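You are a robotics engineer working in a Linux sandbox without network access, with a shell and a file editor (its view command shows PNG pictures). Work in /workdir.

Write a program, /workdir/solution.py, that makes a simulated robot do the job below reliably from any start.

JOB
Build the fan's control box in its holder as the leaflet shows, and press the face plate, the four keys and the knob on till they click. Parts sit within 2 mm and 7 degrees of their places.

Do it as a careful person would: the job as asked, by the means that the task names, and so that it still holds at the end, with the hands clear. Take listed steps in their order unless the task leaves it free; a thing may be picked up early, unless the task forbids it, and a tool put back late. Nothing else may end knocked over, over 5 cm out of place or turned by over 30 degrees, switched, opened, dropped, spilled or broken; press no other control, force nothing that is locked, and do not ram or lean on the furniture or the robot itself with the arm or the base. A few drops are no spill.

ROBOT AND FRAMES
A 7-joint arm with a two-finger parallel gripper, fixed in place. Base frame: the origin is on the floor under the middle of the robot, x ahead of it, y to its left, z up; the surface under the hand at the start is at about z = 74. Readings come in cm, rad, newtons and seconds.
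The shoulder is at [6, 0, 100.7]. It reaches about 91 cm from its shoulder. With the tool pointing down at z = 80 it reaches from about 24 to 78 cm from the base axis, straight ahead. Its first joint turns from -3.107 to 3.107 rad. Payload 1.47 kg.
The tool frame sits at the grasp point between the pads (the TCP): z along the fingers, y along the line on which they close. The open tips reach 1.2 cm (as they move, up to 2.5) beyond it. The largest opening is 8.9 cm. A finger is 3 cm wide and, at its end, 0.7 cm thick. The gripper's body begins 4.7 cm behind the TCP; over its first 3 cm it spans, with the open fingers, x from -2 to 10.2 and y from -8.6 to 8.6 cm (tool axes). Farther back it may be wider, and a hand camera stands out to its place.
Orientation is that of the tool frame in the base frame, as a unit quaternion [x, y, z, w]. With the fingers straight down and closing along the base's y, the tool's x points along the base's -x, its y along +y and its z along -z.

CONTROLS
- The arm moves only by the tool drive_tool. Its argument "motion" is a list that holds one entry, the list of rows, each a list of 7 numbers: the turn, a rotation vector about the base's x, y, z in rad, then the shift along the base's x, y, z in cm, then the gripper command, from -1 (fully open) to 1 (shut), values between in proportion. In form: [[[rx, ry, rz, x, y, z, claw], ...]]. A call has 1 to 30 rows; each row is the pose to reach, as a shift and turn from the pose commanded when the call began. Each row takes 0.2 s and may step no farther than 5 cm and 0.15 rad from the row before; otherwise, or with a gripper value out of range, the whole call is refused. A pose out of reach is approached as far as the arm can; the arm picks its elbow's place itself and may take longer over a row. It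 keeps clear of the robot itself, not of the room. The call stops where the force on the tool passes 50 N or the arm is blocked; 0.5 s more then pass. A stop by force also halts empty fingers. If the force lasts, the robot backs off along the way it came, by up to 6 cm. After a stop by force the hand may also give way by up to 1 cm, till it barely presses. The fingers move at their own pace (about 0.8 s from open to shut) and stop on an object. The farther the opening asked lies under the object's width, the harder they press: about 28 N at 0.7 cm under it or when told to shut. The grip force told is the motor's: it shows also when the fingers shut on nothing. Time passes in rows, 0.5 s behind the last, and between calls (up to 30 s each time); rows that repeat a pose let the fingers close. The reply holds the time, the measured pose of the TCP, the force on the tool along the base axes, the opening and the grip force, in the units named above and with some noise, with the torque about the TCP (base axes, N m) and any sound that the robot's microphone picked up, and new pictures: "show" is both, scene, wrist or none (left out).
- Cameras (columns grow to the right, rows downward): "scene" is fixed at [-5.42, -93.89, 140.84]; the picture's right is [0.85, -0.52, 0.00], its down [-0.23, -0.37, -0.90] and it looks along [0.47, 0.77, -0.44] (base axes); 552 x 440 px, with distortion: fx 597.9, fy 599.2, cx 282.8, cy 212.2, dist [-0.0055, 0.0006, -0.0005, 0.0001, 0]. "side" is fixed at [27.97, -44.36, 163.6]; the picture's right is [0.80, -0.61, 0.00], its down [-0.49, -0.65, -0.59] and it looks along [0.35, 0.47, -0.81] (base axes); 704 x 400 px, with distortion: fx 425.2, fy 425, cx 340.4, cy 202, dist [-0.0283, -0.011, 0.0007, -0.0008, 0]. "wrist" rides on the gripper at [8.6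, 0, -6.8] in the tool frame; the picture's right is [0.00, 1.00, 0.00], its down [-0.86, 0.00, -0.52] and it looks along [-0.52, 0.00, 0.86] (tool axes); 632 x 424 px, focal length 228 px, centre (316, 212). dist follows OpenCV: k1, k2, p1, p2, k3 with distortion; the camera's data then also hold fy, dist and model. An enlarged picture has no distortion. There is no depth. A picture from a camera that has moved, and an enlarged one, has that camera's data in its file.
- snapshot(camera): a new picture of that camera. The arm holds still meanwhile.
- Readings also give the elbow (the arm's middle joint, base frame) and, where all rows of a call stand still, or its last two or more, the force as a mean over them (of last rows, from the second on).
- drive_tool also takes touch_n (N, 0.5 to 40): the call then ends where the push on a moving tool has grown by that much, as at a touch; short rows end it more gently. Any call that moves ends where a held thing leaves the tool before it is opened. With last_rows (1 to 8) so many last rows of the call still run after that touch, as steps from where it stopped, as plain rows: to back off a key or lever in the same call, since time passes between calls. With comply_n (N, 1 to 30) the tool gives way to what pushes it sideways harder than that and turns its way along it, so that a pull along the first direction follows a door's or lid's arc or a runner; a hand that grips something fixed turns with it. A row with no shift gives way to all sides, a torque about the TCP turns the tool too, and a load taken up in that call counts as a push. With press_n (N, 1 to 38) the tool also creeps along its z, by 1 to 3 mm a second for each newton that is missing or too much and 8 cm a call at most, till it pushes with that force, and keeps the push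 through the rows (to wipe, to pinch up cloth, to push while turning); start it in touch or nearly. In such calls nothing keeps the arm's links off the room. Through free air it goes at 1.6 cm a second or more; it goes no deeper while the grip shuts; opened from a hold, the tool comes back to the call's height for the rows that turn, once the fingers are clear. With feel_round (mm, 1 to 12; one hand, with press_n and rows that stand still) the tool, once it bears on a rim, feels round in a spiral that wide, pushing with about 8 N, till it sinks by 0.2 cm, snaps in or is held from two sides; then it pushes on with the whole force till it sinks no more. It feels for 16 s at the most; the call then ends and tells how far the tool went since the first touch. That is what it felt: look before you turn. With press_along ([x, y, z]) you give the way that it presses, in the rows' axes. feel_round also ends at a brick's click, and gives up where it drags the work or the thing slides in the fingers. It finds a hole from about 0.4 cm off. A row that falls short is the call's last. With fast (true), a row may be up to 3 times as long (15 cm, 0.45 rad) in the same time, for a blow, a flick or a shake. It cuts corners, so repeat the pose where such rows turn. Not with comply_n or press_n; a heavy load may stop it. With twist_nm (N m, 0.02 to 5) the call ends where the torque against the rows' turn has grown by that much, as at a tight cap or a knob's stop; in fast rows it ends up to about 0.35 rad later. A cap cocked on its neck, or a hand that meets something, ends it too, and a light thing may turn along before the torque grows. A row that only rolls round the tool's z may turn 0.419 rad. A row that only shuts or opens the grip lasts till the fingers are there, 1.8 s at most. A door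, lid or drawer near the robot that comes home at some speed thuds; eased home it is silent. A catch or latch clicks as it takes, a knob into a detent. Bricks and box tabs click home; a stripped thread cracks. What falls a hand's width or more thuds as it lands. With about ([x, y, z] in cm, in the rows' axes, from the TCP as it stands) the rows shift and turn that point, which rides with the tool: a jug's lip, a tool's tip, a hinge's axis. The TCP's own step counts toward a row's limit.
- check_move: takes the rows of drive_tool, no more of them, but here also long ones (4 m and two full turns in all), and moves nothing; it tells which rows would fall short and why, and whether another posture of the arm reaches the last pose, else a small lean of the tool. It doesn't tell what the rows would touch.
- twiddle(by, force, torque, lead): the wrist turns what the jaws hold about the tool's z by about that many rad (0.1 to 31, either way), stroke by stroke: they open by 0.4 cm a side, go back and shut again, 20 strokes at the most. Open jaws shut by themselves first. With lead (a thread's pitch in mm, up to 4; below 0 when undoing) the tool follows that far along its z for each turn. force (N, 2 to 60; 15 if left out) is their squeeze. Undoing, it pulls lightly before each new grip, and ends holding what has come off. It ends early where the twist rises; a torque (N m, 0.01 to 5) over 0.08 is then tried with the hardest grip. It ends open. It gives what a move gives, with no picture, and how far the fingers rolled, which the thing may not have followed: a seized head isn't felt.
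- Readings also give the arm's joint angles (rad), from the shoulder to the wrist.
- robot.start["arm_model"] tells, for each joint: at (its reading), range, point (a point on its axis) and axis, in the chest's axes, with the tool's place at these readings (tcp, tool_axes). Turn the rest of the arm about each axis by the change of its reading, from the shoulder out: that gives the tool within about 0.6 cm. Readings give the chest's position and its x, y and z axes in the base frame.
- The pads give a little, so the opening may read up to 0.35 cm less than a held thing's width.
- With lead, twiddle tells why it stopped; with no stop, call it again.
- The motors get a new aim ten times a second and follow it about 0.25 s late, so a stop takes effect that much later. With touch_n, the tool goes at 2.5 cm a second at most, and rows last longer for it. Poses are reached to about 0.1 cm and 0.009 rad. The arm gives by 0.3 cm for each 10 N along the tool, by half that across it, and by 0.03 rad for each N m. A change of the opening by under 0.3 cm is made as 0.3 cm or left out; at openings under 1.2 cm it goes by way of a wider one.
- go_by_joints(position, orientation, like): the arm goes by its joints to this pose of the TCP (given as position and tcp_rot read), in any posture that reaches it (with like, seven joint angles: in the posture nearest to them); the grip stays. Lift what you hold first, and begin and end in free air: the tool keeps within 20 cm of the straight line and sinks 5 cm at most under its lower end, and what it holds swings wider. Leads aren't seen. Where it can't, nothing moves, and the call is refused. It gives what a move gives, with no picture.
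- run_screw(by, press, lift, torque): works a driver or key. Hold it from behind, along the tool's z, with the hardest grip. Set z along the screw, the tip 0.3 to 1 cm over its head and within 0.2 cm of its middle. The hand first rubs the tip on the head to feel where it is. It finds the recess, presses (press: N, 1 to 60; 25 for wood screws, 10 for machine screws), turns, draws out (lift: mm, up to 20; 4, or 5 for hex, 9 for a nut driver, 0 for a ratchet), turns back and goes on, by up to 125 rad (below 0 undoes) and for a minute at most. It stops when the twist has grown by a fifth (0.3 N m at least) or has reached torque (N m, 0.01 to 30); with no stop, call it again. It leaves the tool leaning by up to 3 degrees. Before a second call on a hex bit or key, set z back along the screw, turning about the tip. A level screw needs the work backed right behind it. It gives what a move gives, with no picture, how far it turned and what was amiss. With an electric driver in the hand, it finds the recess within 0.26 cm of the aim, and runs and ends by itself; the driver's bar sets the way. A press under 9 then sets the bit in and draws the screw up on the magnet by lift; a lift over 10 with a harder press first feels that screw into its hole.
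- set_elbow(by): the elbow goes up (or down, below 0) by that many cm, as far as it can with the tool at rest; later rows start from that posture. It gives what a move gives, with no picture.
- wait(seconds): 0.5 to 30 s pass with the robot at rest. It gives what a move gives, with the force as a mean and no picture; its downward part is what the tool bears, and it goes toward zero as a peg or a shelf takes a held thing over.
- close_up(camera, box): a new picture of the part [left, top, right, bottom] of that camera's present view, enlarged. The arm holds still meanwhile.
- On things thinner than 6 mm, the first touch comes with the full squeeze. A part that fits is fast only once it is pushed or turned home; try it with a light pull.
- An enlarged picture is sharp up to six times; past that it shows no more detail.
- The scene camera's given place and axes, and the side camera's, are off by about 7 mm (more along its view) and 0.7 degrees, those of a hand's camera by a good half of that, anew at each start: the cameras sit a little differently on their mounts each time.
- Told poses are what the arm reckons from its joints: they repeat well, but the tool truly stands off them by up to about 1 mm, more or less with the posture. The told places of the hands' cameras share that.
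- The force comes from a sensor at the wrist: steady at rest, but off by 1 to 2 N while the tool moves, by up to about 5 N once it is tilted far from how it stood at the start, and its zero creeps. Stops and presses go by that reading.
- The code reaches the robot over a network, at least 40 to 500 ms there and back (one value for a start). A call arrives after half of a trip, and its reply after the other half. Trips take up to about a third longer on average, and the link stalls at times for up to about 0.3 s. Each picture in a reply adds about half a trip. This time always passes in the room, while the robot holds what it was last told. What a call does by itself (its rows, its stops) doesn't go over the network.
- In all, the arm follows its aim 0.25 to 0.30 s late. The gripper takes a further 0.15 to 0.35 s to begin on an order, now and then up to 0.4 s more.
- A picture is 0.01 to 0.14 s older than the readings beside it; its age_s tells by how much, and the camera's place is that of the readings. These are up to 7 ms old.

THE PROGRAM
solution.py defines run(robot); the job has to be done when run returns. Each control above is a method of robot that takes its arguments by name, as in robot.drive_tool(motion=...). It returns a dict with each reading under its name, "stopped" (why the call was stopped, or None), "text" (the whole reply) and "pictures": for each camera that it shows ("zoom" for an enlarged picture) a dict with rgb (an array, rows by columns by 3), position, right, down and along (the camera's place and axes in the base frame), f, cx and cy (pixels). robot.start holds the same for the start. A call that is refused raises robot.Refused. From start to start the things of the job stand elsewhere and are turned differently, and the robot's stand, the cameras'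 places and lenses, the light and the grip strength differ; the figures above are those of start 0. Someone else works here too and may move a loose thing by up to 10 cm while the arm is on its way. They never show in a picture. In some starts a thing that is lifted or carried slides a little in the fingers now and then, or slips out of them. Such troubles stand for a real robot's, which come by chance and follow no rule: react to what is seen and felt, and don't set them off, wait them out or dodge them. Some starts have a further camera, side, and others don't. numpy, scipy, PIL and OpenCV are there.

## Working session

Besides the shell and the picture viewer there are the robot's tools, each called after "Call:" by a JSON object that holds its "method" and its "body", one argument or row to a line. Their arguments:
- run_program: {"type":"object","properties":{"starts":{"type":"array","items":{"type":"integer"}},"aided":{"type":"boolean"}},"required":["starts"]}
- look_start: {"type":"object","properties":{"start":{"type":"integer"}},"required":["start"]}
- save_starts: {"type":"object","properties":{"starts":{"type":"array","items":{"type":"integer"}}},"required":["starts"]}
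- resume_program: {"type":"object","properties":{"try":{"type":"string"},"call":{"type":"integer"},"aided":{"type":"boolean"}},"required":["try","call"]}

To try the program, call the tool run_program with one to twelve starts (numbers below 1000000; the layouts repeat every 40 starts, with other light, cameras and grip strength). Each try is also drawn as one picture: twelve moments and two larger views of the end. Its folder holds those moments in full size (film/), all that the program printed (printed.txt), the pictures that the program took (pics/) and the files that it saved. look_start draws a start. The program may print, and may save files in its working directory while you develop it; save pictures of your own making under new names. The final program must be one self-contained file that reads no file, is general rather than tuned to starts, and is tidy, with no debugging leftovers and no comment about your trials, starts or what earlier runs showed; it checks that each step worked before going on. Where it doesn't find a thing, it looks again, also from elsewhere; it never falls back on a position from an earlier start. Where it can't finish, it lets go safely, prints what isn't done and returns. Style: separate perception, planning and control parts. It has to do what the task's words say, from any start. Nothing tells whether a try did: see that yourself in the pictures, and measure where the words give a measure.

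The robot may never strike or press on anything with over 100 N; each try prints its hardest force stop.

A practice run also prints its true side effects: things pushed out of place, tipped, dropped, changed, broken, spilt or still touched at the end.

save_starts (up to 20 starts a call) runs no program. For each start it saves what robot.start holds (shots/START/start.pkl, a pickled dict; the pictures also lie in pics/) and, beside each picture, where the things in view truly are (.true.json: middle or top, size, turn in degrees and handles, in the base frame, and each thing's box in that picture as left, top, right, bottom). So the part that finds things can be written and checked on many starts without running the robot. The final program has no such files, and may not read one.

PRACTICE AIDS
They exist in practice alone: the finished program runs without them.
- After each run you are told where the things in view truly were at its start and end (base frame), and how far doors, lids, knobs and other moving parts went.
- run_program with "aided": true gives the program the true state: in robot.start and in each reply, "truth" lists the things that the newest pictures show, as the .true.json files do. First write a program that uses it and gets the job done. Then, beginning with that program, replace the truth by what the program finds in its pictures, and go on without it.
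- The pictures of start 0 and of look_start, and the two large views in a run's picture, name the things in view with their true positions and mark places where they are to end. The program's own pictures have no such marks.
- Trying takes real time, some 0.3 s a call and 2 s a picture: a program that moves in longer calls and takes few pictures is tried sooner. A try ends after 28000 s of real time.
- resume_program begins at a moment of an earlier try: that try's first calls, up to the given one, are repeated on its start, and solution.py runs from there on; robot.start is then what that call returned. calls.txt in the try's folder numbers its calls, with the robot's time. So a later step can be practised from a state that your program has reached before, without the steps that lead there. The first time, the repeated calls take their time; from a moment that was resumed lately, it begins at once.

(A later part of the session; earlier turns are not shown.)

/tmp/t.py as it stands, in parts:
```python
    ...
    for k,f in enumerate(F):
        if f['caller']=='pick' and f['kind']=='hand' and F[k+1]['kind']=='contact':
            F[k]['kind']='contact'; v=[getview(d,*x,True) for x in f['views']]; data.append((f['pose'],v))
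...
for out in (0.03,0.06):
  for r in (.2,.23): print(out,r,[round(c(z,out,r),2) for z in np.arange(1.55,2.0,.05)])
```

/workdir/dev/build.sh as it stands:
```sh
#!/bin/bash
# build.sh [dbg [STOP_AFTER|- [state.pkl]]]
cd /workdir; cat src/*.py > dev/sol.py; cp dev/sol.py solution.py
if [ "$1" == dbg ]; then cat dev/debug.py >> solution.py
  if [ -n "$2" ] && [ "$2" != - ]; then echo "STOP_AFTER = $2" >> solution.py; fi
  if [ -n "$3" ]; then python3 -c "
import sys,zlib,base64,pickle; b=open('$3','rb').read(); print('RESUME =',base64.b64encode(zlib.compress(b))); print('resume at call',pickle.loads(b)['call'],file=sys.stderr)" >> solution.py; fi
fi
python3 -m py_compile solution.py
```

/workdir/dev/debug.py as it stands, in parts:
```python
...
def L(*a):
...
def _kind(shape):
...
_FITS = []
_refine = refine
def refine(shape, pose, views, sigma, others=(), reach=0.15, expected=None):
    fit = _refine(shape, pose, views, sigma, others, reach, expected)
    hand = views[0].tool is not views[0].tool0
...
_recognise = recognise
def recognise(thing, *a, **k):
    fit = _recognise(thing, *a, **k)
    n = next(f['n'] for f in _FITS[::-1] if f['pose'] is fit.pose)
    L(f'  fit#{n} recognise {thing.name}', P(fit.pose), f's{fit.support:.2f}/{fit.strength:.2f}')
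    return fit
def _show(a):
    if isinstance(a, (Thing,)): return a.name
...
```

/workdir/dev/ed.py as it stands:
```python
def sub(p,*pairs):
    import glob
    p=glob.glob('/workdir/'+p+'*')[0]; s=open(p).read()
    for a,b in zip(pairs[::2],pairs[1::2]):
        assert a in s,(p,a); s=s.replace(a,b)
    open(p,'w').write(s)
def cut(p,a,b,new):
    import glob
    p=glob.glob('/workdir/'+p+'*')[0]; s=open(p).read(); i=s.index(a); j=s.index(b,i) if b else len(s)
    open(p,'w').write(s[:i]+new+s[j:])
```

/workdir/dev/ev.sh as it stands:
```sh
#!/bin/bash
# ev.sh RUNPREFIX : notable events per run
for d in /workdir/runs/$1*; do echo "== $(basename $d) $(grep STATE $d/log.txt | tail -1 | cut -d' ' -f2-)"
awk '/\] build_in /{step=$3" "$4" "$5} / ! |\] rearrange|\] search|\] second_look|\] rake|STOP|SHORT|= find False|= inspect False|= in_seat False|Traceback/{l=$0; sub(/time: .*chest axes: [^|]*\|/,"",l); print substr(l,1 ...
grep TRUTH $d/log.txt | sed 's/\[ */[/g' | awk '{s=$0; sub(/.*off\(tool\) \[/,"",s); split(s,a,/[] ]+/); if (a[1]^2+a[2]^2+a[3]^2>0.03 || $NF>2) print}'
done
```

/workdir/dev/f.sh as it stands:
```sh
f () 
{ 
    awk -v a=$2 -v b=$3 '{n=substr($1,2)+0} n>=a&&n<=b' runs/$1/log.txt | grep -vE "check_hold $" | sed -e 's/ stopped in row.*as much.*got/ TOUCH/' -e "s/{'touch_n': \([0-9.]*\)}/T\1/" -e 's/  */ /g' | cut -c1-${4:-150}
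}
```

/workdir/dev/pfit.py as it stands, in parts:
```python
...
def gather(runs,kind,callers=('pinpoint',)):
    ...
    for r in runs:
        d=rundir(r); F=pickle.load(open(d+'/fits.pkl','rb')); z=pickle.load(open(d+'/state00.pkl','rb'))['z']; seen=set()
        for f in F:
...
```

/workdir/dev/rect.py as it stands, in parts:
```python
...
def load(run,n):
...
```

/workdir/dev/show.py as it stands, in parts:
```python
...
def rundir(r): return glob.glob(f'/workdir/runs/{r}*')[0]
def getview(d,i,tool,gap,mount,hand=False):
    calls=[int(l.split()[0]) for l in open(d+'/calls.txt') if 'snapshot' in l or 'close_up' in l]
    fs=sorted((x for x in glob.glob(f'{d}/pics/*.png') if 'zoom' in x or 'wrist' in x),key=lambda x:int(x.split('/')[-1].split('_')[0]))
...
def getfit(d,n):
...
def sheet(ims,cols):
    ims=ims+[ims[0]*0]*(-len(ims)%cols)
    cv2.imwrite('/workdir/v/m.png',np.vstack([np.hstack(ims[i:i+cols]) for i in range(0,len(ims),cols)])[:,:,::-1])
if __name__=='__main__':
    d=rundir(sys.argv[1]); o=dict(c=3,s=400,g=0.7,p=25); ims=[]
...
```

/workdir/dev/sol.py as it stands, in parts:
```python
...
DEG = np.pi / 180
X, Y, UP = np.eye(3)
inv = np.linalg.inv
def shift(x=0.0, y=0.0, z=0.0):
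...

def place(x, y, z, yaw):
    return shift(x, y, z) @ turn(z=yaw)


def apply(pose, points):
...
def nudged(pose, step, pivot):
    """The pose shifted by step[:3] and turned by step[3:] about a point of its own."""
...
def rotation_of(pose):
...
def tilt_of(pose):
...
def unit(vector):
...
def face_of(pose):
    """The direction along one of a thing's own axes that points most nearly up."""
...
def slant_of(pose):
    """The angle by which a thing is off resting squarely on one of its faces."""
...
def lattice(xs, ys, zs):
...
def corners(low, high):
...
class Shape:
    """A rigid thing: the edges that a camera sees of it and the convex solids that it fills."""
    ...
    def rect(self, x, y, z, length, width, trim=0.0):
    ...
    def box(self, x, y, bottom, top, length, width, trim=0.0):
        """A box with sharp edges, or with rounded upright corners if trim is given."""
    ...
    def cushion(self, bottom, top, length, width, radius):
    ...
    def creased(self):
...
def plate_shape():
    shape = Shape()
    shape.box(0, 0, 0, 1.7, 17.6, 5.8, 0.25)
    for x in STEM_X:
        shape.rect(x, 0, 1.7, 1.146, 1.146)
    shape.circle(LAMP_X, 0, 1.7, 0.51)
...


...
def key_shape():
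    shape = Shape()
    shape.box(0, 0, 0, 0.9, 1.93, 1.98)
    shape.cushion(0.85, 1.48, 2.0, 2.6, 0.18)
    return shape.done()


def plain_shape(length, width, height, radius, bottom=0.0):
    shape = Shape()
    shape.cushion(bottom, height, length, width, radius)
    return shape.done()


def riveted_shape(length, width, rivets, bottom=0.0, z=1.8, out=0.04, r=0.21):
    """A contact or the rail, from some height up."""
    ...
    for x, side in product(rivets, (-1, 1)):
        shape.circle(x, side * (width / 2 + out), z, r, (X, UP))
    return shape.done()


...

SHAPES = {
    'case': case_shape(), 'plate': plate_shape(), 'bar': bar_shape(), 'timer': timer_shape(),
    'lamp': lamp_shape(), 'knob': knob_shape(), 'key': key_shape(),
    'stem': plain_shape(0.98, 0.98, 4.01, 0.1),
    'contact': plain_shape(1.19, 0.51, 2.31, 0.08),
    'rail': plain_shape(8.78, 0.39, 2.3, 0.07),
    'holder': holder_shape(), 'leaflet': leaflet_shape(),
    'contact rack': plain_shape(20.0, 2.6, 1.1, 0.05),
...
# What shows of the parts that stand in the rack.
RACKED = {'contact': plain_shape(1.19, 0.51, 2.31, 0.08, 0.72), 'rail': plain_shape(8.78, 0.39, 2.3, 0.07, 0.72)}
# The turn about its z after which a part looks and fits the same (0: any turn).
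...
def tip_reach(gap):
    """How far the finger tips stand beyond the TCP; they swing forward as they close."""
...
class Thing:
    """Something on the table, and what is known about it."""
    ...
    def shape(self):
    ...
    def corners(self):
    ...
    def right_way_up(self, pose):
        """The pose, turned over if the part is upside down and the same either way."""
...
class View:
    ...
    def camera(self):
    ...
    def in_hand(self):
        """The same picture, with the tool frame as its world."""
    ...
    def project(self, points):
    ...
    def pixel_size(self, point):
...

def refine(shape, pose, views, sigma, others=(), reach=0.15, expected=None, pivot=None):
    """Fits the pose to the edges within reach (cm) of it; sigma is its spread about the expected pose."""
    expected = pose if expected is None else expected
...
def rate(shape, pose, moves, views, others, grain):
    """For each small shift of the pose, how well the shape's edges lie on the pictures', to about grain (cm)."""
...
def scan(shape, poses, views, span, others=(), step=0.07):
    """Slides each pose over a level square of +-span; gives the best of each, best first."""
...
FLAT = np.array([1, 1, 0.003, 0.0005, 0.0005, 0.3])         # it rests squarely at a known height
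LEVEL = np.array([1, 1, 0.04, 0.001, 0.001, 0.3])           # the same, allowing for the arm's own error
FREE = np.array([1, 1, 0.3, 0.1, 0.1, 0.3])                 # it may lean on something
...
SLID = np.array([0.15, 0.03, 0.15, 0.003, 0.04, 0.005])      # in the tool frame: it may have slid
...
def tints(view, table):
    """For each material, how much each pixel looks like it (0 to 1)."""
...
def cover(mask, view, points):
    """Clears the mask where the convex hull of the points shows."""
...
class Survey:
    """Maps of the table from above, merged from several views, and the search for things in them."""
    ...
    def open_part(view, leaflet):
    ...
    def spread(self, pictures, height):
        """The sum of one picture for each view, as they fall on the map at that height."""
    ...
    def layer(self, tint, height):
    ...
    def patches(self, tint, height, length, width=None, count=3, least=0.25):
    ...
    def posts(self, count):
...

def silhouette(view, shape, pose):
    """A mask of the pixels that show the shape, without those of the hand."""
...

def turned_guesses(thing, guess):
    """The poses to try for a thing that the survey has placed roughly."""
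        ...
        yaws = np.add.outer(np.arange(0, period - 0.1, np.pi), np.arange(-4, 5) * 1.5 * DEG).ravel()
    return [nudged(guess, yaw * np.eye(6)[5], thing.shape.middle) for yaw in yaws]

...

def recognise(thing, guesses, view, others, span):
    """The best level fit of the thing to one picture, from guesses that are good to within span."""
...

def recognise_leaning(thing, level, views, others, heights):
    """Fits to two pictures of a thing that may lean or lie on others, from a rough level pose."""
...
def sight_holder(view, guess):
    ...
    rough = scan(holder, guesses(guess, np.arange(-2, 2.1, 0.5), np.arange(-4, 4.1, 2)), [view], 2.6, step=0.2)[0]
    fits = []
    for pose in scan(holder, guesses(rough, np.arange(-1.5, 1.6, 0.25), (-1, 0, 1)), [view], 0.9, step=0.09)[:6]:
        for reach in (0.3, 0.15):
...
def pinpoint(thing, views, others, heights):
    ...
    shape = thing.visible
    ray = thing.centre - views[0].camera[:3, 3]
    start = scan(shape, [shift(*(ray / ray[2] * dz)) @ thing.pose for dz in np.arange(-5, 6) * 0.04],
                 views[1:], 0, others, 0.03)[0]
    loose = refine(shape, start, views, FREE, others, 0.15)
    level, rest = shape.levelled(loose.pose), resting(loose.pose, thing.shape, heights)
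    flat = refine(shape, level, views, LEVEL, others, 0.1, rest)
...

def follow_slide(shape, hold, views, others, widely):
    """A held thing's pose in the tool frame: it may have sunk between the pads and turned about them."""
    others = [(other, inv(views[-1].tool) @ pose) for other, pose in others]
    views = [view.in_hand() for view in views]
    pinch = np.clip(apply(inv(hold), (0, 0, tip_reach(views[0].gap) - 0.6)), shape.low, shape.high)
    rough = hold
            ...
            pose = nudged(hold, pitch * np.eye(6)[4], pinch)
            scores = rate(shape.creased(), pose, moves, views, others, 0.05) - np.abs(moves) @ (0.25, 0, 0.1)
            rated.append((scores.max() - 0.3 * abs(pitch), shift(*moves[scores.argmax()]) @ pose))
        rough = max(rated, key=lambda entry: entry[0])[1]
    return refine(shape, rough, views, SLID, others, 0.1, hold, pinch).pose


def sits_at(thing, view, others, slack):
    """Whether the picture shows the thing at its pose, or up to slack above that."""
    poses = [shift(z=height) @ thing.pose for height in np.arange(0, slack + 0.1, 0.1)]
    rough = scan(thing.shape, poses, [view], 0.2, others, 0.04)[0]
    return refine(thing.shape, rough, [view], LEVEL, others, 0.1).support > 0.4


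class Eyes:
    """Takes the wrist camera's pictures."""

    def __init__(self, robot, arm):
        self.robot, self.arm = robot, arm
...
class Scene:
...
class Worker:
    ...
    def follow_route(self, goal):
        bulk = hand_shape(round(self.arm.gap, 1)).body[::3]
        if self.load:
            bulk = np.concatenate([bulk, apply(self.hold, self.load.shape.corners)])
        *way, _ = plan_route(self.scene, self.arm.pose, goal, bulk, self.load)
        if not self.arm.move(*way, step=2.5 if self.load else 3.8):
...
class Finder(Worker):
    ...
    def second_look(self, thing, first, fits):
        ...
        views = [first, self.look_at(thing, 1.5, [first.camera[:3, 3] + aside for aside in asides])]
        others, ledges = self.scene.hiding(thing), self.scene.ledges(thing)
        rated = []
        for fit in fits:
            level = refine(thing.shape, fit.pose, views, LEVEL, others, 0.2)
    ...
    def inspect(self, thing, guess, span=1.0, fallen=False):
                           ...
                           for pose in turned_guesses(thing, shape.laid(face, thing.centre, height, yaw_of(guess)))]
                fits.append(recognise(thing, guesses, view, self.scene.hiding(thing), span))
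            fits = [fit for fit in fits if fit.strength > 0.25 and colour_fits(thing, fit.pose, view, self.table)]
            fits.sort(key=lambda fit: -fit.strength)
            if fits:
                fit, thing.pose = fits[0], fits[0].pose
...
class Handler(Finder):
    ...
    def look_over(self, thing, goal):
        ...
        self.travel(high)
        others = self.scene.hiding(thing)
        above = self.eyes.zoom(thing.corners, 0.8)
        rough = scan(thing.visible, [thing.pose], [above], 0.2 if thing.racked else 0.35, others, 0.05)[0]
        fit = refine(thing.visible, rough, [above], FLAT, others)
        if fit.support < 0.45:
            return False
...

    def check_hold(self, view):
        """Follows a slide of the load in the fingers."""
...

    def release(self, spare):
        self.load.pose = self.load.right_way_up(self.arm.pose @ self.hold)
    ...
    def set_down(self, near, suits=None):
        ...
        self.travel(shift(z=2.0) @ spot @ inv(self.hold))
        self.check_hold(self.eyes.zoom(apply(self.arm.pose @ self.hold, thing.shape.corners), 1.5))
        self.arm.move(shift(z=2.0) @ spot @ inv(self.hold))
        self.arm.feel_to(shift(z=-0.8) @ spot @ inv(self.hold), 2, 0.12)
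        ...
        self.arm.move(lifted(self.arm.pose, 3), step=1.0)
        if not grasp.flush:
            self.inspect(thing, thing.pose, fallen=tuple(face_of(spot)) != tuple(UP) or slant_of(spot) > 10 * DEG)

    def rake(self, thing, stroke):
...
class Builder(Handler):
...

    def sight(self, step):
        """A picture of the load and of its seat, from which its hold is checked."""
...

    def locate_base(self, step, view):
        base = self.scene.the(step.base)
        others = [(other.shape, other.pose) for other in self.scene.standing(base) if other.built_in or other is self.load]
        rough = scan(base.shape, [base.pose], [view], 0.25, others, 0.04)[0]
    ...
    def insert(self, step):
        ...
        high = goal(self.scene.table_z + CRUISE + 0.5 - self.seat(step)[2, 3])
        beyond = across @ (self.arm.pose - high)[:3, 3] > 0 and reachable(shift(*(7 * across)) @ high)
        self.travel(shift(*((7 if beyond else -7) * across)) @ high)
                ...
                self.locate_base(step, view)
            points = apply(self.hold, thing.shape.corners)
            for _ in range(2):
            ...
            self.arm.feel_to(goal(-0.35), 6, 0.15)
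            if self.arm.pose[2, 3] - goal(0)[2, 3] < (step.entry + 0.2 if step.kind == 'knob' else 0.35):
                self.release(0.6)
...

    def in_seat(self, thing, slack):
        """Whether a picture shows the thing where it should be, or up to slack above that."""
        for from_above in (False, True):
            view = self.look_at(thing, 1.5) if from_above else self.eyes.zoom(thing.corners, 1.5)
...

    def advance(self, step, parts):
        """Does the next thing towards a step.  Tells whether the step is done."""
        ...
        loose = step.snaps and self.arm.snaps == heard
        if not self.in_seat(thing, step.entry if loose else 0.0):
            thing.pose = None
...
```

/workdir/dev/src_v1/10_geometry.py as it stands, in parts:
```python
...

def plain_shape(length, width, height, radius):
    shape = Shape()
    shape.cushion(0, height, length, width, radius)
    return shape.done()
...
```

```bash
cd /workdir/dev; sed -i "s/f\['kind'\]=='hand' and F\[k+1\]/F[k+1]/; s/round(c(z,out,r),2)/float(round(c(z,out,r),2))/" /tmp/t.py; python3 /tmp/t.py; python3 - <<'EOF'
import pickle
F=pickle.load(open('/workdir/runs/025_start2/fits.pkl','rb'))
EOF
grep -E "EXP|= second_look|= inspect" /workdir/runs/025_start2/log.txt /workdir/runs/024_start2/log.txt | cut -d/ -f4- | cut -c1-200
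```

```text
0.03 0.2 [0.07, 0.08, 0.13, 0.43, 0.43, 0.43, 0.21, 0.13, 0.08]
0.03 0.23 [0.08, 0.07, 0.15, 0.38, 0.64, 0.33, 0.23, 0.13, 0.1]
0.06 0.2 [0.06, 0.06, 0.09, 0.18, 0.54, 0.42, 0.37, 0.19, 0.1]
0.06 0.23 [0.07, 0.07, 0.08, 0.22, 0.43, 0.61, 0.28, 0.2, 0.15]
025_start2/log.txt:[93]  = second_look fit#11 (69.51,-6.08,74.57| up[-0.  1. -0.] z[-0.49  0.87 -0.  ]) s0.82/0.86
025_start2/log.txt:[93]  = inspect True
025_start2/log.txt:[93] EXP lamp (69.66,-5.91,74.50| up[ 0. -1.  0.] z[-0.5   0.87  0.  ]) (69.51,-6.08,74.57| up[-0.  1. -0.] z[-0.49  0.87 -0.  ])
025_start2/log.txt:[116]  = second_look fit#41 (66.07,-9.46,74.29| up[-0.  1. -0.] z[-0.51  0.86 -0.  ]) s1.00/1.00
025_start2/log.txt:[116]  = inspect True
025_start2/log.txt:[116] EXP contact (66.03,-9.35,74.30| up[0. 1. 0.] z[-0.5   0.87  0.  ]) (66.07,-9.46,74.29| up[-0.  1. -0.] z[-0.51  0.86 -0.  ])
025_start2/log.txt:[161]  = second_look fit#107 (43.45,-23.63,75.35| up[-0.02  1.    0.01] z[ 0.9  -0.44  0.01]) s0.80/0.81
025_start2/log.txt:[161]  = inspect True
025_start2/log.txt:[161] EXP blue key (43.54,-23.50,75.35| up[0. 1. 0.] z[ 0.87 -0.5   0.  ]) (43.45,-23.63,75.35| up[-0.02  1.    0.01] z[ 0.9  -0.44  0.01])
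025_start2/log.txt:[188]  = second_look fit#147 (44.14,-23.86,75.51| up[-0.  0. -1.] z[ 0.  0. -1.]) s0.94/0.96
025_start2/log.txt:[188]  = inspect True
025_start2/log.txt:[188] EXP blue key (44.15,-23.86,75.53| up[-0. -0. -1.] z[ 0.  0. -1.]) (44.14,-23.86,75.51| up[-0.  0. -1.] z[ 0.  0. -1.])
025_start2/log.txt:[233]  = second_look fit#190 (51.34,43.72,75.76| up[ 0. -0. -1.] z[ 0. -0. -1.]) s0.99/0.99
025_start2/log.txt:[233]  = inspect True
025_start2/log.txt:[233] EXP plate (51.37,43.73,75.75| up[ 0.  0. -1.] z[-0.  0. -1.]) (51.34,43.72,75.76| up[ 0. -0. -1.] z[ 0. -0. -1.])
024_start2/log.txt:[92]  = second_look fit#14 (47.07,10.64,74.55| up[ 0.  1. -0.] z[ 0. -1. -0.]) s0.91/0.95
024_start2/log.txt:[92]  = inspect True
024_start2/log.txt:[92] EXP stem (47.08,6.71,74.54| up[-0.  1. -0.] z[ 0.  1. -0.]) (47.07,10.64,74.55| up[ 0.  1. -0.] z[ 0. -1. -0.])
024_start2/log.txt:[97] EXP FAIL lamp the lamp is not where it was
024_start2/log.txt:[102] EXP FAIL contact the contact is not where it was
024_start2/log.txt:[123]  = inspect False
024_start2/log.txt:[123] EXP rail (66.26,-22.08,78.44| up[ 1.  0. -0.] z[-0.87  0.5  -0.  ]) False
024_start2/log.txt:[150]  = second_look fit#70 (44.98,20.72,75.14| up[1.   0.01 0.02] z[0.86 0.52 0.02]) s0.91/0.92
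024_start2/log.txt:[150]  = inspect True
024_start2/log.txt:[150] EXP blue key (45.05,20.81,75.05| up[-1.  0.  0.] z[0.87 0.5  0.  ]) (44.98,20.72,75.14| up[1.   0.01 0.02] z[0.86 0.52 0.02])
024_start2/log.txt:[175]  = second_look fit#119 (58.46,33.75,76.15| up[0.48 0.87 0.01] z[ 0.87 -0.5   0.01]) s0.65/0.69
024_start2/log.txt:[175]  = inspect True
024_start2/log.txt:[175] EXP knob (58.78,33.76,75.59| up[-1. -0. -0.] z[ 0.87 -0.5  -0.  ]) (58.46,33.75,76.15| up[0.48 0.87 0.01] z[ 0.87 -0.5   0.01])
024_start2/log.txt:[199]  = second_look fit#134 (59.74,32.93,75.79| up[ 0.    0.02 -1.  ] z[-0.01 -0.01 -1.  ]) s0.90/0.89
024_start2/log.txt:[199]  = inspect True
024_start2/log.txt:[199] EXP knob (59.46,33.42,75.55| up[-0. -0. -1.] z[-0. -0. -1.]) (59.74,32.93,75.79| up[ 0.    0.02 -1.  ] z[-0.01 -0.01 -1.  ])
024_start2/log.txt:[226]  = second_look fit#165 (42.78,-7.70,76.23| up[-0.  1. -0.] z[ 0.21  0.98 -0.  ]) s0.71/0.73
024_start2/log.txt:[226]  = inspect True
024_start2/log.txt:[226] EXP timer (42.85,-6.43,76.25| up[-1.  0.  0.] z[0.87 0.5  0.  ]) (42.78,-7.70,76.23| up[-0.  1. -0.] z[ 0.21  0.98 -0.  ])
```

```bash
cd /workdir; cat > /tmp/e.py <<'EOF'
import sys; sys.path.insert(0,'/workdir/dev')
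from ed import *
sub('src/10',
"def riveted_shape(length, width, rivets, bottom=0.0, z=1.8, out=0.04, r=0.21):","def riveted_shape(length, width, rivets, bottom=0.0):",
"(width / 2 + out), z, r, (X, UP))","(width / 2 + 0.03), 1.75, 0.22, (X, UP))",
"""    'contact': plain_shape(1.19, 0.51, 2.31, 0.08),
    'rail': plain_shape(8.78, 0.39, 2.3, 0.07),
""","""    'contact': riveted_shape(*CONTACT), 'rail': riveted_shape(*RAIL),
""",
"SHAPES = {\n","CONTACT, RAIL = (1.19, 0.51, [0]), (8.78, 0.39, [-3.6, -1.2, 1.2, 3.6])\nSHAPES = {\n",
"RACKED = {'contact': plain_shape(1.19, 0.51, 2.31, 0.08, 0.72), 'rail': plain_shape(8.78, 0.39, 2.3, 0.07, 0.72)}",
"RACKED = {'contact': riveted_shape(*CONTACT, 0.72), 'rail': riveted_shape(*RAIL, 0.72)}",
"def plain_shape(length, width, height, radius, bottom=0.0):\n    shape = Shape()\n    shape.cushion(bottom, height,","def plain_shape(length, width, height, radius):\n    shape = Shape()\n    shape.cushion(0, height,",
"    shape.box(0, 0, 0, 0.9, 1.93, 1.98)\n","    shape.box(0, 0, 0, 0.9, 1.93, 1.98)\n    shape.rect(0, 0, 0, 1.28, 1.28)\n",
"    shape.box(0, 0, 0, 1.7, 17.6, 5.8, 0.25)\n","    shape.box(0, 0, 0, 1.7, 17.6, 5.8, 0.25)\n    shape.rect(0, 0, 0, 17.05, 5.25, 0.25)\n",
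"def place(x, y, z, yaw):","def spun(pose, yaw, pivot):\n    \"\"\"The pose turned about the vertical through a point of its own.\"\"\"\n    return nudged(pose, np.array([0, 0, 0, 0, 0, yaw]), pivot)\n\n\ndef place(x, y, z, yaw):")
cut('src/35','def silhouette(','def turned_guesses(','''def colour_fits(thing, pose, view, maps):
    """Whether the picture, by its maps of tints, shows the thing's colour where the pose puts it."""
    outside = np.ones(view.rgb.shape[:2], np.float32)
    for low, high in thing.shape.bounds:
        low = low + 2.1 * UP * (thing.kind == 'lamp' and low[2] == 0)     # only its upper end is orange
        cover(outside, view, apply(pose, corners(low + 0.05, high - 0.05)))
    inside = (outside == 0) & (Survey.open_part(view, None) > 0)
    if not inside.any():
        return False
    if thing.kind == 'key':
        # Glare washes out a key's top, but its rim keeps the colour.
        shares = {tint: maps[tint][inside].mean() for tint in ('red', 'yellow', 'blue')}
        shares['white'] = min(0.08, 0.5 * maps['white'][inside].mean())
        return max(shares, key=shares.get) == thing.tint and shares[thing.tint] > 0.05
    if thing.kind == 'lamp':
        return maps['orange'][inside].mean() > 0.1
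    return maps['table'][inside].mean() < 0.45


''')
sub('src/35',"    return [nudged(guess, yaw * np.eye(6)[5], thing.shape.middle) for yaw in yaws]","    return [spun(guess, yaw, thing.shape.middle) for yaw in yaws]")
cut('src/35','def recognise(','def recognise_leaning(','''def recognise(thing, guesses, view, others, span, maps):
    """The best level fit of the thing to one picture, from guesses that are good to within span, or None."""
    poses = scan(thing.shape, guesses, [view], span, others)[:4]
    if thing.symmetry > np.pi or abs(poses[0][2, 2]) < 0.7:
        poses += [spun(pose, np.pi, thing.shape.middle) for pose in poses[:2]]
    fits = sorted((refine(thing.shape, pose, [view], FLAT, others, 0.2) for pose in poses), key=lambda fit: -fit.strength)
    return next((fit for fit in fits if fit.strength > 0.25 and colour_fits(thing, fit.pose, view, maps)), None)


def reconcile(shape, pose, first, second, others):
    """Carries a fit to a first picture over to a second, and takes out the arm's own error between the two."""
    ray = apply(pose, shape.middle) - first.camera[:3, 3]
    aside = unit(np.cross(ray, (second.camera - first.camera)[:3, 3]))
    steps = lattice(np.arange(-5, 6) * 0.04, np.arange(-5, 6) * 0.03, [0.0])
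    moves = steps @ np.array([ray / ray[2], aside, UP])
    best = (rate(shape, pose, moves, [second], others, 0.03) - 0.3 * np.abs(steps[:, 1])).argmax()
    first.told = shift(*(steps[best, 1] * aside)) @ first.told
    return shift(*moves[best]) @ pose


''')
cut('src/35',"    ray = thing.centre - views[0].camera[:3, 3]\n    start = scan(","    level, rest =","    loose = refine(shape, reconcile(shape, thing.pose, *views, others), views, FREE, others, 0.15)\n")
cut('src/35',"    return refine(shape, rough, views, SLID, others, 0.1, hold, pinch).pose","class Eyes",'''    slid = refine(shape, rough, views, SLID, others, 0.1, hold, pinch).pose
    # One camera hardly sees a move along its line of sight, so only a move across it counts as a slide.
    before, after = (views[0].project(apply(pose, shape.corners)) for pose in (hold, slid))
    return slid if np.abs(after - before).max() * views[0].pixel_size(apply(hold, pinch)) > 0.12 else hold


def sits_at(thing, views, others, slack):
    """Whether the pictures show the thing at its pose, or up to slack above that, rather than near there."""
    line = np.arange(-14, 15) * 0.05
    moves = lattice(line, line, np.arange(0, slack + 1.3 * (len(views) - 1) + 0.05, 0.1))
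    off = np.hypot(np.linalg.norm(moves[:, :2], axis=1), np.maximum(moves[:, 2] - slack, 0))
    best = (rate(thing.shape.creased(), thing.pose, moves, views, others, 0.05) - 0.15 * off).argmax()
    fit = refine(thing.shape, shift(*moves[best]) @ thing.pose, views, LEVEL, others, 0.1)
    return off[best] < 0.23 + 0.1 * (len(views) - 1) and fit.support > 0.4


''')
sub('src/35','''def follow_slide(shape, hold, views, others, widely):''','''def follow_slide(shape, hold, view, others, widely):''',
'''    others = [(other, inv(views[-1].tool) @ pose) for other, pose in others]
    views = [view.in_hand() for view in views]
    pinch = np.clip(apply(inv(hold), (0, 0, tip_reach(views[0].gap) - 0.6))''','''    others = [(other, inv(view.tool) @ pose) for other, pose in others]
    view = view.in_hand()
    pinch = np.clip(apply(inv(hold), (0, 0, tip_reach(view.gap) - 0.6))''',
"rate(shape.creased(), pose, moves, views, others, 0.05) - np.abs","rate(shape.creased(), pose, moves, [view], others, 0.05) - np.abs",
"refine(shape, rough, views, SLID,","refine(shape, rough, [view], SLID,",
"(views[0].project(apply(pose, shape.corners))","(view.project(apply(pose, shape.corners))","* views[0].pixel_size(apply(hold","* view.pixel_size(apply(hold")
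sub('src/60',
"""        others, ledges = self.scene.hiding(thing), self.scene.ledges(thing)
""","""        others, ledges = self.scene.hiding(thing), self.scene.ledges(thing)
        reconcile(thing.shape, thing.pose, *views, others)
""",
"            fits = []\n            for face in","            maps, fits = tints(view, self.table), []\n            for face in",
"""self.scene.hiding(thing), span))
            fits = [fit for fit in fits if fit.strength > 0.25 and colour_fits(thing, fit.pose, view, self.table)]
            fits.sort(key=lambda fit: -fit.strength)
""","""self.scene.hiding(thing), span, maps))
            fits = sorted(filter(None, fits), key=lambda fit: -fit.strength)
""")
cut('src/60',"    def check_hold(","    def release(",'''    def check_hold(self, widely, *also):
        """Follows a slide of the load in the fingers, in a picture that also shows further points."""
        thing = self.load
        thing.pose = self.arm.pose @ self.hold
        view = self.eyes.zoom(np.concatenate([thing.corners, *also]), 2.5 if also else 1.5)
        self.hold = follow_slide(thing.shape, self.hold, view, self.scene.hiding(thing), widely)
        thing.pose = self.arm.pose @ self.hold
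        return view

''')
sub('src/60',"        self.check_hold(self.eyes.zoom(apply(self.arm.pose @ self.hold, thing.shape.corners), 1.5))\n","        self.check_hold(True)\n",
"""        if not grasp.flush:
            self.inspect(thing, thing.pose, fallen=tuple(face_of(spot)) != tuple(UP) or slant_of(spot) > 10 * DEG)
""","""        if not self.inspect(thing, thing.pose, fallen=tilt_of(thing.right_way_up(spot)) > 10 * DEG):
            raise Setback(f'the {thing.name} did not stay where it was put')
""")
cut('src/60',"    def sight(","    def locate_base","")
cut('src/60',"        beyond = across @","            points = apply(self.hold",'''        # The hold is checked beside the holder, where the camera has plain table behind the load.
        beyond = across @ (self.arm.pose - high)[:3, 3] > 0 and across @ high[:3, 0] < 0.5
        self.travel(shift(*((7 if beyond and reachable(shift(*(7 * across)) @ high) else -7) * across)) @ high)
        seated = apply(self.seat(step), thing.shape.corners)
        if step.kind == 'plate':    # it will hide the case
            self.locate_base(step, self.check_hold(True, seated))
        else:
            self.check_hold(True)
        self.travel(goal(step.entry + 0.6))
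        for offset in (0, 0.22, -0.22):     # along the pads, where the hold is least sure
            view = self.check_hold(False, seated)
            if step.kind != 'plate' or offset:
                self.locate_base(step, view)
''')
cut('src/60',"            points = apply(self.hold","            if self.arm.pose[2, 3] - goal(0)",'''            points, aside = apply(self.hold, thing.shape.corners), shift(offset)
            for _ in range(2):
                self.arm.move(goal(step.entry + 0.3) @ aside)
                if np.abs(apply(self.arm.pose, points) - apply(goal(0) @ aside, points))[:, :2].max() < 0.07:
                    break
            self.arm.feel_to(goal(-0.35) @ aside, 6, 0.15)
''')
cut('src/60',"        for from_above in (False, True):","    def advance",'''        others = self.scene.hiding(thing)
        view = self.eyes.zoom(thing.corners, 1.5)
        return sits_at(thing, [view], others, slack) or sits_at(thing, [view, self.look_at(thing, 1.5)], others, slack)

''')
sub('src/60',"""        if self.load:
            self.set_down(self.arm.pose[:3, 3])
        self.follow_route(home""","""        with suppress(Stuck, Setback):
            if self.load:
                self.set_down(self.arm.pose[:3, 3])
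        self.follow_route(home""")
sub('dev/debug.py',"def refine(shape, pose, views, sigma, others=(), reach=0.15, expected=None):\n    fit = _refine(shape, pose, views, sigma, others, reach, expected)","def refine(shape, pose, views, sigma, others=(), reach=0.15, expected=None, pivot=None):\n    fit = _refine(shape, pose, views, sigma, others, reach, expected, pivot)",
"    fit = _recognise(thing, *a, **k)\n","    fit = _recognise(thing, *a, **k)\n    if fit is None: L('  recognise None', f'last #{len(_FITS)-1}'); return\n",
"def _show(a):","""_follow = follow_slide
def follow_slide(shape, hold, *a):
    r = _follow(shape, hold, *a)
    if r is not hold: L('   SLIDE', _kind(shape), np.round(apply(r, shape.middle) - apply(hold, shape.middle), 2), np.round(rotation_of(r @ inv(hold))[1] / DEG, 1))
    return r
def _show(a):""")
sub('dev/ev.sh',"|STOP|","|STOP|SLIDE|")
EOF
python3 /tmp/e.py; dev/build.sh; cat > dev/tseat.py <<'EOF'
from show import *
import sol
for r in sys.argv[1:]:
    d=rundir(r); F=pickle.load(open(d+'/fits.pkl','rb')); out=[]
    T={}
    for s in sorted(glob.glob(d+'/state*.pkl')):
        st=pickle.load(open(s,'rb')); T[st['k']]=st
    for k,f in enumerate(F):
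        if f['caller']=='sits_at':
            g=getfit(d,k); st=next((T[j] for j in sorted(T) if T[j]['call']>=g['V'][0].id),None)
            if not st: continue
            c=[Thing(**t) for t in st['things'] if t['kind']==g['kind'] and t['built_in']]
            if not c: continue
            t=min(c,key=lambda t:np.linalg.norm((t.pose-g['pose'])[:2,3]))
            slack={'plate':2.9,'key':.75,'knob':1.05}.get(t.kind,0)
            got={}
            def ref(shape,p,*a): got['m']=(p-t.pose)[:3,3]; got['f']=refine(shape,p,*a); return got['f']
            sol.refine=ref; ok=sits_at(t,g['V'],g['O'],slack); sol.refine=refine
            out.append(f"{'' if ok else '**'}{t.kind[:4]}#{k} {np.hypot(*got['m'][:2]):.2f}{'' if not slack else '/%.1f'%got['m'][2]} s{got['f'].support:.2f}")
    print(r,' | '.join(out))
EOF
cd dev; python3 tseat.py 026_start0 026_start4 026_start6 026_start7 026_start10
```

```text
026_start0 case#142 0.07 s0.79 | stem#152 0.05 s0.98 | stem#214 0.05 s0.91 | stem#230 0.00 s0.91 | stem#246 0.05 s0.93 | bar#256 0.10 s0.86 | cont#272 0.11 s0.86 | cont#282 0.10 s1.00 | cont#298 0.22 s0.64 | rail#308 0.20 s0.77 | time#318 0.11 s0.77 | lamp#328 0.05 s0.83 | plat#344 0.05/0.2 s0.98 | key#354 0.05/0.1 s0.98 | key#367 0.05/0.0 s0.83 | key#377 0.07/0.2 s0.98 | key#387 0.05/0.1 s0.98 | knob#397 0.11/0.3 s0.84
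026_start4 case#183 0.00 s0.78 | stem#193 0.05 s1.00 | stem#203 0.05 s0.95 | stem#213 0.05 s0.98 | stem#229 0.07 s1.00 | bar#239 0.07 s0.90 | cont#249 0.05 s0.94 | cont#265 0.11 s0.79 | cont#281 0.22 s0.68 | rail#291 0.00 s0.82 | time#301 0.07 s0.89 | lamp#317 0.05 s0.82
026_start6 case#177 0.00 s0.75 | stem#526 0.07 s0.97 | stem#542 0.00 s0.97 | stem#558 0.00 s0.93 | stem#689 0.05 s0.93 | bar#699 0.14 s0.82 | cont#709 0.10 s0.86 | cont#719 0.00 s0.86 | rail#838 0.05 s0.82 | time#854 0.14 s0.87 | lamp#864 0.07 s0.77
026_start7 case#157 0.07 s0.76 | stem#207 0.00 s0.94 | stem#217 0.05 s0.98 | stem#227 0.10 s0.96 | stem#243 0.00 s0.98 | bar#253 0.10 s0.81 | cont#269 0.07 s0.95 | cont#282 0.15 s0.98 | **cont#292 0.40 s0.78 | rail#302 0.05 s0.63 | time#312 0.07 s0.88 | lamp#322 0.11 s0.79
026_start10 case#146 0.07 s0.76 | stem#156 0.05 s0.82 | stem#166 0.05 s0.98 | stem#176 0.05 s0.80 | stem#186 0.11 s0.80 | bar#196 0.11 s0.86 | **cont#209 0.40 s0.62 | **cont#222 0.60 s0.66 | cont#232 0.11 s0.98 | rail#242 0.10 s0.85 | time#258 0.14 s0.90 | lamp#268 0.00 s0.92
```

```bash
cd /workdir; cat > /tmp/e.py <<'EOF'
import sys; sys.path.insert(0,'/workdir/dev')
from ed import *
cut('src/35',"def sits_at(","class Eyes",'''def sits_at(thing, view, others, slack):
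    """Whether the picture shows the thing at its pose, or up to slack above that, rather than near there."""
    line = np.arange(-17, 18) * 0.04
    moves = lattice(line, line, np.arange(0, slack + 0.05, 0.1))
    off = np.linalg.norm(moves[:, :2], axis=1)
    best = (rate(thing.shape.creased(), thing.pose, moves, [view], others, 0.04) - 0.15 * off).argmax()
    fit = refine(thing.shape, shift(*moves[best]) @ thing.pose, [view], LEVEL, others, 0.1)
    return off[best] < 0.21 and fit.support > 0.4


''')
cut('src/60',"    def in_seat(","    def advance",'''    def in_seat(self, step, thing, slack):
        """Whether two pictures out of three, from different sides, show the thing in its seat or up to slack above."""
        base = self.scene.the(step.base)
        within = inv(base.pose) @ thing.pose
        above, aside = thing.centre + (17 + 0.6 * thing.radius) * UP, 9 * self.arm.pose[:3, 1]
        votes = []
        for eyes in (None, [above], [above + aside, above - aside]):
            view = self.look_at(thing, 2.5, eyes) if eyes else self.eyes.zoom(thing.corners, 2.5)
            if step.kind != 'plate':
                self.locate_base(step, view, thing)
            thing.pose = base.pose @ within
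            votes.append(sits_at(thing, view, self.scene.hiding(thing), slack))
            if votes.count(votes[-1]) == 2:
                return votes[-1]

''')
sub('src/60',"    def locate_base(self, step, view):\n","    def locate_base(self, step, view, part):\n        \"\"\"Measures anew where the thing that takes the part is.\"\"\"\n",
"if other.built_in or other is self.load]","if other.built_in or other is part]",
"self.locate_base(step, self.check_hold(True, seated))","self.locate_base(step, self.check_hold(True, seated), thing)",
"                self.locate_base(step, view)\n","                self.locate_base(step, view, thing)\n",
"self.in_seat(thing, step.entry","self.in_seat(step, thing, step.entry")
sub('dev/debug.py',"def _show(a):","""_sits = sits_at
def sits_at(thing, *a):
    r = _sits(thing, *a); L('   SEAT', thing.kind, r, np.round((_FITS[-1]['start'] - thing.pose)[:3, 3], 2), round(_FITS[-1]['support'], 2)); return r
def _show(a):""")
sub('dev/ev.sh',"|STOP|","|STOP|SEAT [a-z]* False|")
EOF
python3 /tmp/e.py; dev/build.sh dbg; . dev/f.sh; f 026_start6 36 76 140 | grep -v "^\[[0-9]*\] drive" | tail -42
```

```text
[54] inspect stem (75.250,-38.000,74.027|0.00)
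[56] fit#112 recognise stem (75.354,-37.790,74.027|3.00) s1.00/1.00
[56] = inspect True
[56] = find True
[56] find stem 
[56] inspect stem (74.000,-43.250,74.027|0.00)
[58] fit#118 recognise stem (74.197,-43.473,74.027|37.99) s1.00/1.00
[58] = inspect True
[58] = find True
[58] find stem 
[58] inspect stem (50.500,-10.500,74.027|0.00)
[60] fit#122 recognise stem (50.773,-10.833,74.027|77.41) s0.94/0.93
[60] = inspect True
[60] = find True
[60] find stem 
[60] inspect stem (26.500,-3.750,74.027|0.00)
[62] fit#126 recognise stem (25.924,-3.206,74.027|-0.23) s0.46/0.30
[62] = inspect False
[62] inspect stem (73.500,-43.000,74.027|0.00)
[64] fit#129 recognise stem (74.212,-43.457,74.027|37.69) s1.00/1.00
[64] = inspect False
[64] inspect stem (90.250,21.250,74.027|0.00)
[66] fit#134 recognise stem (89.436,20.215,74.027|29.13) s0.63/0.39
[66] = inspect False
[66] inspect stem (75.000,-44.000,74.027|0.00)
[68] fit#136 recognise stem (74.188,-43.428,74.027|37.76) s1.00/1.00
[68] = inspect False
[68] inspect stem (74.500,-38.000,74.027|0.00)
[70] fit#141 recognise stem (75.360,-37.796,74.027|3.59) s0.96/0.96
[70] = inspect False
[70] inspect stem (80.000,32.250,74.027|0.00)
[72] fit#144 recognise stem (79.719,31.318,74.027|61.19) s0.36/0.30
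[72] second_look stem 
[74] fit#148 second_look stem v[72, 74] (79.739,31.314,74.027|59.07) s0.36/0.29
[74] = second_look fit#154 (80.880,31.199,76.496|67.09 t8.0,-21.4) s0.40/0.35
[74] = inspect False
[74] inspect stem (26.500,8.000,74.027|0.00)
[76] fit#159 recognise stem (25.838,7.837,74.027|-0.54) s0.45/0.32
[76] = inspect False
[76] = find False
[76] find lamp 
[76] inspect lamp (76.250,-13.500,74.027|0.00)
```

```bash
cd /workdir; . dev/f.sh; f 026_start6 36 54 110 | grep -v "^\[[0-9]*\] drive\|= inspect True\|= find True" | sed -n 3,40p; f 026_start6 76 92 110 | grep  "recogn"; f 026_start6 114 215 130 | grep -v "drive\|fit#[0-9]* second_look\|\] second_look" | head -70
```

```text
[38] fit#82 recognise spare rack (57.020,-27.097,74.027|89.44) s1.00/1.00
[38] find case 
[38] inspect case (43.000,18.000,74.027|90.00)
[40] fit#87 recognise case (43.103,17.981,74.027|-91.77) s0.83/0.83
[40] find plate 
[40] inspect plate (73.000,17.250,74.027|175.00)
[42] fit#90 recognise plate (72.833,17.155,74.027|-4.97) s0.97/0.97
[42] find timer 
[42] inspect timer (80.500,29.750,74.027|0.00)
[44] fit#94 recognise timer (80.716,29.531,74.027|-0.34) s0.72/0.72
[44] find bar 
[44] inspect bar (76.750,-3.500,74.027|120.00)
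[46] fit#95 recognise bar (76.765,-3.637,74.027|119.25) s0.78/0.78
[46] find knob 
[46] inspect knob (55.250,12.000,74.027|0.00)
[48] fit#99 recognise knob (55.270,12.010,74.027|3.36) s1.00/1.00
[48] find blue key 
[48] inspect blue key (68.750,1.500,74.027|0.00)
[50] fit#100 recognise blue key (68.587,1.493,74.027|84.31) s0.88/0.88
[50] find yellow key 
[50] = find False
[50] find white key 
[50] inspect white key (46.750,-0.750,74.027|0.00)
[52] fit#104 recognise white key (46.767,-0.772,74.027|62.00) s0.83/0.83
[52] find red key 
[52] inspect red key (69.000,-38.750,74.027|0.00)
[54] fit#110 recognise red key (68.806,-38.873,74.027|65.23) s0.84/0.84
[54] find stem 
[54] inspect stem (75.250,-38.000,74.027|0.00)
[76] fit#159 recognise stem (25.838,7.837,74.027|-0.54) s0.45/0.32
[78] fit#163 recognise lamp (76.036,-13.422,74.027|-1.42) s0.97/0.97
[80] fit#167 recognise block (72.563,-10.594,74.027|89.38) s0.70/0.68
[114] fit#181 pick stem v[114] (0.037,0.027,-4.758|-90.00 t-0.0,-0.1) s0.98/0.98
[115] insert black stem x0.6
[116] STOP time: 246.0 | position: [52.35, -6.49, 85.58] | tcp_rot: [0.93, 0.367, -0.002, 0.002] | force: [-0.6, 0.5, -0.2] | torq
[116] ! insert Slipped it slipped out of the fingers
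[117] views_round 
[123] = views_round 
[123] search 
[123] find stem 
[123] inspect stem (48.000,-6.250,74.027|75.00)
[125] fit#182 recognise stem (47.763,-6.559,74.027|86.24) s1.00/1.00
[125] fit#187 recognise stem (48.01,-3.23,74.52| up[0. 1. 0.] z[-0.06 -1. 0. ]) s0.67/0.57
[127] = second_look fit#190 (47.761,-6.594,74.030|86.76) s0.75/0.87
[127] = inspect True
[127] = find True
[127] find stem 
[127] inspect stem (47.750,-6.000,74.027|75.00)
[129] fit#191 recognise stem (47.780,-6.578,74.027|86.38) s1.00/1.00
[129] fit#196 recognise stem (47.96,-3.28,74.52| up[ 0. 1. -0.] z[-0.06 -1. -0. ]) s0.61/0.46
[131] = inspect False
[131] inspect stem (52.000,-7.750,74.027|15.00)
[133] fit#202 recognise stem (51.878,-7.988,74.027|28.29) s0.97/0.97
[133] fit#204 recognise stem (52.22,-8.59,74.52| up[-0. 1. -0.] z[-0.47 0.88 -0. ]) s0.56/0.44
[135] = second_look fit#208 (51.839,-8.011,74.041|27.78) s0.49/0.73
[135] = inspect False
[135] inspect stem (27.250,-22.750,74.027|15.00)
[137] fit#221 recognise stem (26.082,-21.999,74.027|89.74) s0.51/0.30
[137] fit#224 recognise stem (25.75,-19.65,74.52| up[-0. 1. -0.] z[-0.01 -1. -0. ]) s0.48/0.38
[137] = inspect False
[137] inspect stem (27.000,-27.500,74.027|0.00)
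[139] fit#230 recognise stem (25.933,-27.052,74.027|-1.62) s0.45/0.30
[139] fit#232 recognise stem (25.69,-28.72,74.52| up[ 0. 1. -0.] z[-0. 1. -0.]) s0.47/0.38
[139] = inspect False
[139] = find False
[139] find yellow key 
[139] inspect yellow key (46.56,-29.96,75.33| up[0. 1. 0.] z[0.26 0.97 0. ])
[141] fit#237 recognise yellow key (46.785,-30.329,74.027|-98.20) s0.55/0.44
[141] fit#239 recognise yellow key (46.11,-29.32,75.51| up[ 0. 0. -1.] z[-0. 0. -1.]) s0.36/0.32
[141] fit#244 recognise yellow key (46.32,-31.33,75.33| up[-0. 1. -0.] z[ 0.16 0.99 -0. ]) s0.58/0.48
[141] fit#248 recognise yellow key (46.31,-31.36,75.03| up[ 1. -0. -0.] z[ 0.23 0.97 -0. ]) s0.62/0.49
[143] = second_look fit#266 (46.022,-31.695,74.716|178.45 t-40.2,6.3) s0.43/0.51
[143] = inspect False
[143] inspect yellow key (63.750,-37.750,74.027|-165.00)
[145] fit#285 recognise yellow key (63.552,-36.712,74.027|-90.38) s0.78/0.78
[145] fit#289 recognise yellow key (63.84,-36.61,75.51| up[-0. -0. -1.] z[ 0. 0. -1.]) s0.59/0.56
[145] fit#295 recognise yellow key (63.81,-36.61,75.33| up[-0. 1. 0.] z[-1. 0. 0.]) s0.64/0.63
[145] fit#297 recognise yellow key (64.79,-36.60,75.03| up[1. 0. 0.] z[-1. 0.01 0. ]) s0.54/0.52
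[147] = inspect False
[147] = find False
[147] find stem 
[147] inspect stem (70.250,15.750,74.027|75.00)
[149] fit#314 recognise stem (70.918,17.085,74.027|85.22) s0.85/0.85
[149] fit#315 recognise stem (71.35,14.95,74.52| up[0. 1. 0.] z[-0.13 0.99 0. ]) s0.00/0.00
[149] = inspect False
[149] inspect stem (68.000,16.000,74.027|75.00)
[151] fit#319 recognise stem (68.547,17.295,74.027|85.09) s0.93/0.93
[151] fit#323 recognise stem (69.15,19.13,74.52| up[0. 1. 0.] z[-0.26 -0.97 0. ]) s0.00/0.00
[151] = inspect False
[151] inspect stem (72.500,15.750,74.027|75.00)
[153] fit#327 recognise stem (73.291,16.963,74.027|84.84) s0.95/0.95
[153] fit#331 recognise stem (73.20,18.87,74.52| up[0. 1. 0.] z[-0. -1. 0.]) s0.00/0.00
[153] = inspect False
[153] inspect stem (47.48,-7.94,74.52| up[0. 1. 0.] z[0.26 0.97 0. ])
[155] fit#335 recognise stem (47.754,-6.573,74.027|176.41) s1.00/1.00
[155] fit#340 recognise stem (48.10,-3.04,74.52| up[ 0. 1. -0.] z[-0.11 -0.99 -0. ]) s0.74/0.45
[157] = inspect False
[157] = find False
[157] find yellow key 
[157] inspect yellow key (46.56,-29.96,75.33| up[0. 1. 0.] z[0.26 0.97 0. ])
[159] fit#356 recognise yellow key (46.105,-30.479,74.027|-176.30) s0.51/0.37
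[159] fit#361 recognise yellow key (46.15,-29.16,75.51| up[-0. -0. -1.] z[ 0. -0. -1.]) s0.41/0.34
```

```bash
cd /workdir; ls runs/026_start6/film | head -20; python3 -c "
from PIL import Image
im=Image.open('runs/026_start6/film.png'); print(im.size)"; ls shots/6 shots/6/* | head -20
```

```text
00_0s.png
01_55s.png
02_125s.png
03_211s.png
04_332s.png
05_516s.png
06_800s.png
07_986s.png
08_1214s.png
09_1494s.png
10_1943s.png
11_2341s.png
(1280, 1000)
shots/6/start.pkl

shots/6:
pics
start.pkl

shots/6/pics:
000_scene.json
000_scene.png
000_scene.true.json
000_side.json
000_side.png
000_side.true.json
000_wrist.json
000_wrist.png
000_wrist.true.json
```

```bash
cd /workdir/dev; cat > tsv.py <<'EOF'
from show import *
def survey_views(d,first=None,n=9):
    st=pickle.load(open(d+'/state00.pkl','rb'))
    ids=[int(l.split()[0]) for l in open(d+'/calls.txt') if 'snapshot' in l]
    ids=[i for i in ids if first is None or i>=first][:n]; V=[]
    for i in ids:
        v=getview(d,i,np.eye(4),.6,st['mount']); t=inv(getattr(survey_views,'cit',CAMERA_IN_TOOL)); v.tool=v.told@t; V.append(v)
    return V,st
if __name__=='__main__':
    d=rundir(sys.argv[1]); V,st=survey_views(d); T=[Thing(**t) for t in st['things']]
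    s=Survey(V,st['table'],st['z'],T[0].pose)
    rgb=np.dstack([s.spread([v.rgb[...,k]*w for v,w in zip(V,s.weights)],1.0)/(s.spread(s.weights,1.0)+.01) for k in range(3)])
    rgb=rgb*(.6+.4*s.free[...,None])
    lay=np.dstack([s.layer('yellow',1.3),s.layer('yellow',1.3)*.5+s.layer('black',2.2),s.layer('black',2.2)])*255
    im=np.vstack([rgb[::-1,::-1],lay[::-1,::-1]]).clip(0,255).astype('u1')
    cv2.imwrite('/workdir/v/m.png',cv2.resize(im,None,fx=1.7,fy=1.7)[:,:,::-1])
    print([(round(a,2),p[:2,3].tolist()) for a,p in s.posts(12)]); print([(round(a,2),p[:2,3].tolist()) for a,p in s.patches('yellow',1.3,2.2,None,5,.05)])
EOF
python3 tsv.py 026_start6
```

```text
[(np.float32(0.8), [75.25, -38.0]), (np.float32(0.77), [74.0, -43.25]), (np.float32(0.65), [50.75, -10.5]), (np.float32(0.63), [71.25, 17.25]), (np.float32(0.61), [73.5, 17.0]), (np.float32(0.55), [75.5, 16.75]), (np.float32(0.54), [26.5, -3.75]), (np.float32(0.5), [66.25, 17.75]), (np.float32(0.5), [90.25, 21.25]), (np.float32(0.48), [80.0, 32.0]), (np.float32(0.46), [54.25, 11.5]), (np.float32(0.42), [69.0, 17.75])]
[(np.float32(0.22), [46.5, -30.5]), (np.float32(0.09), [81.5, 31.5]), (np.float32(0.08), [82.0, 28.5]), (np.float32(0.08), [56.0, -17.75]), (np.float32(0.07), [64.0, -28.75])]
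```

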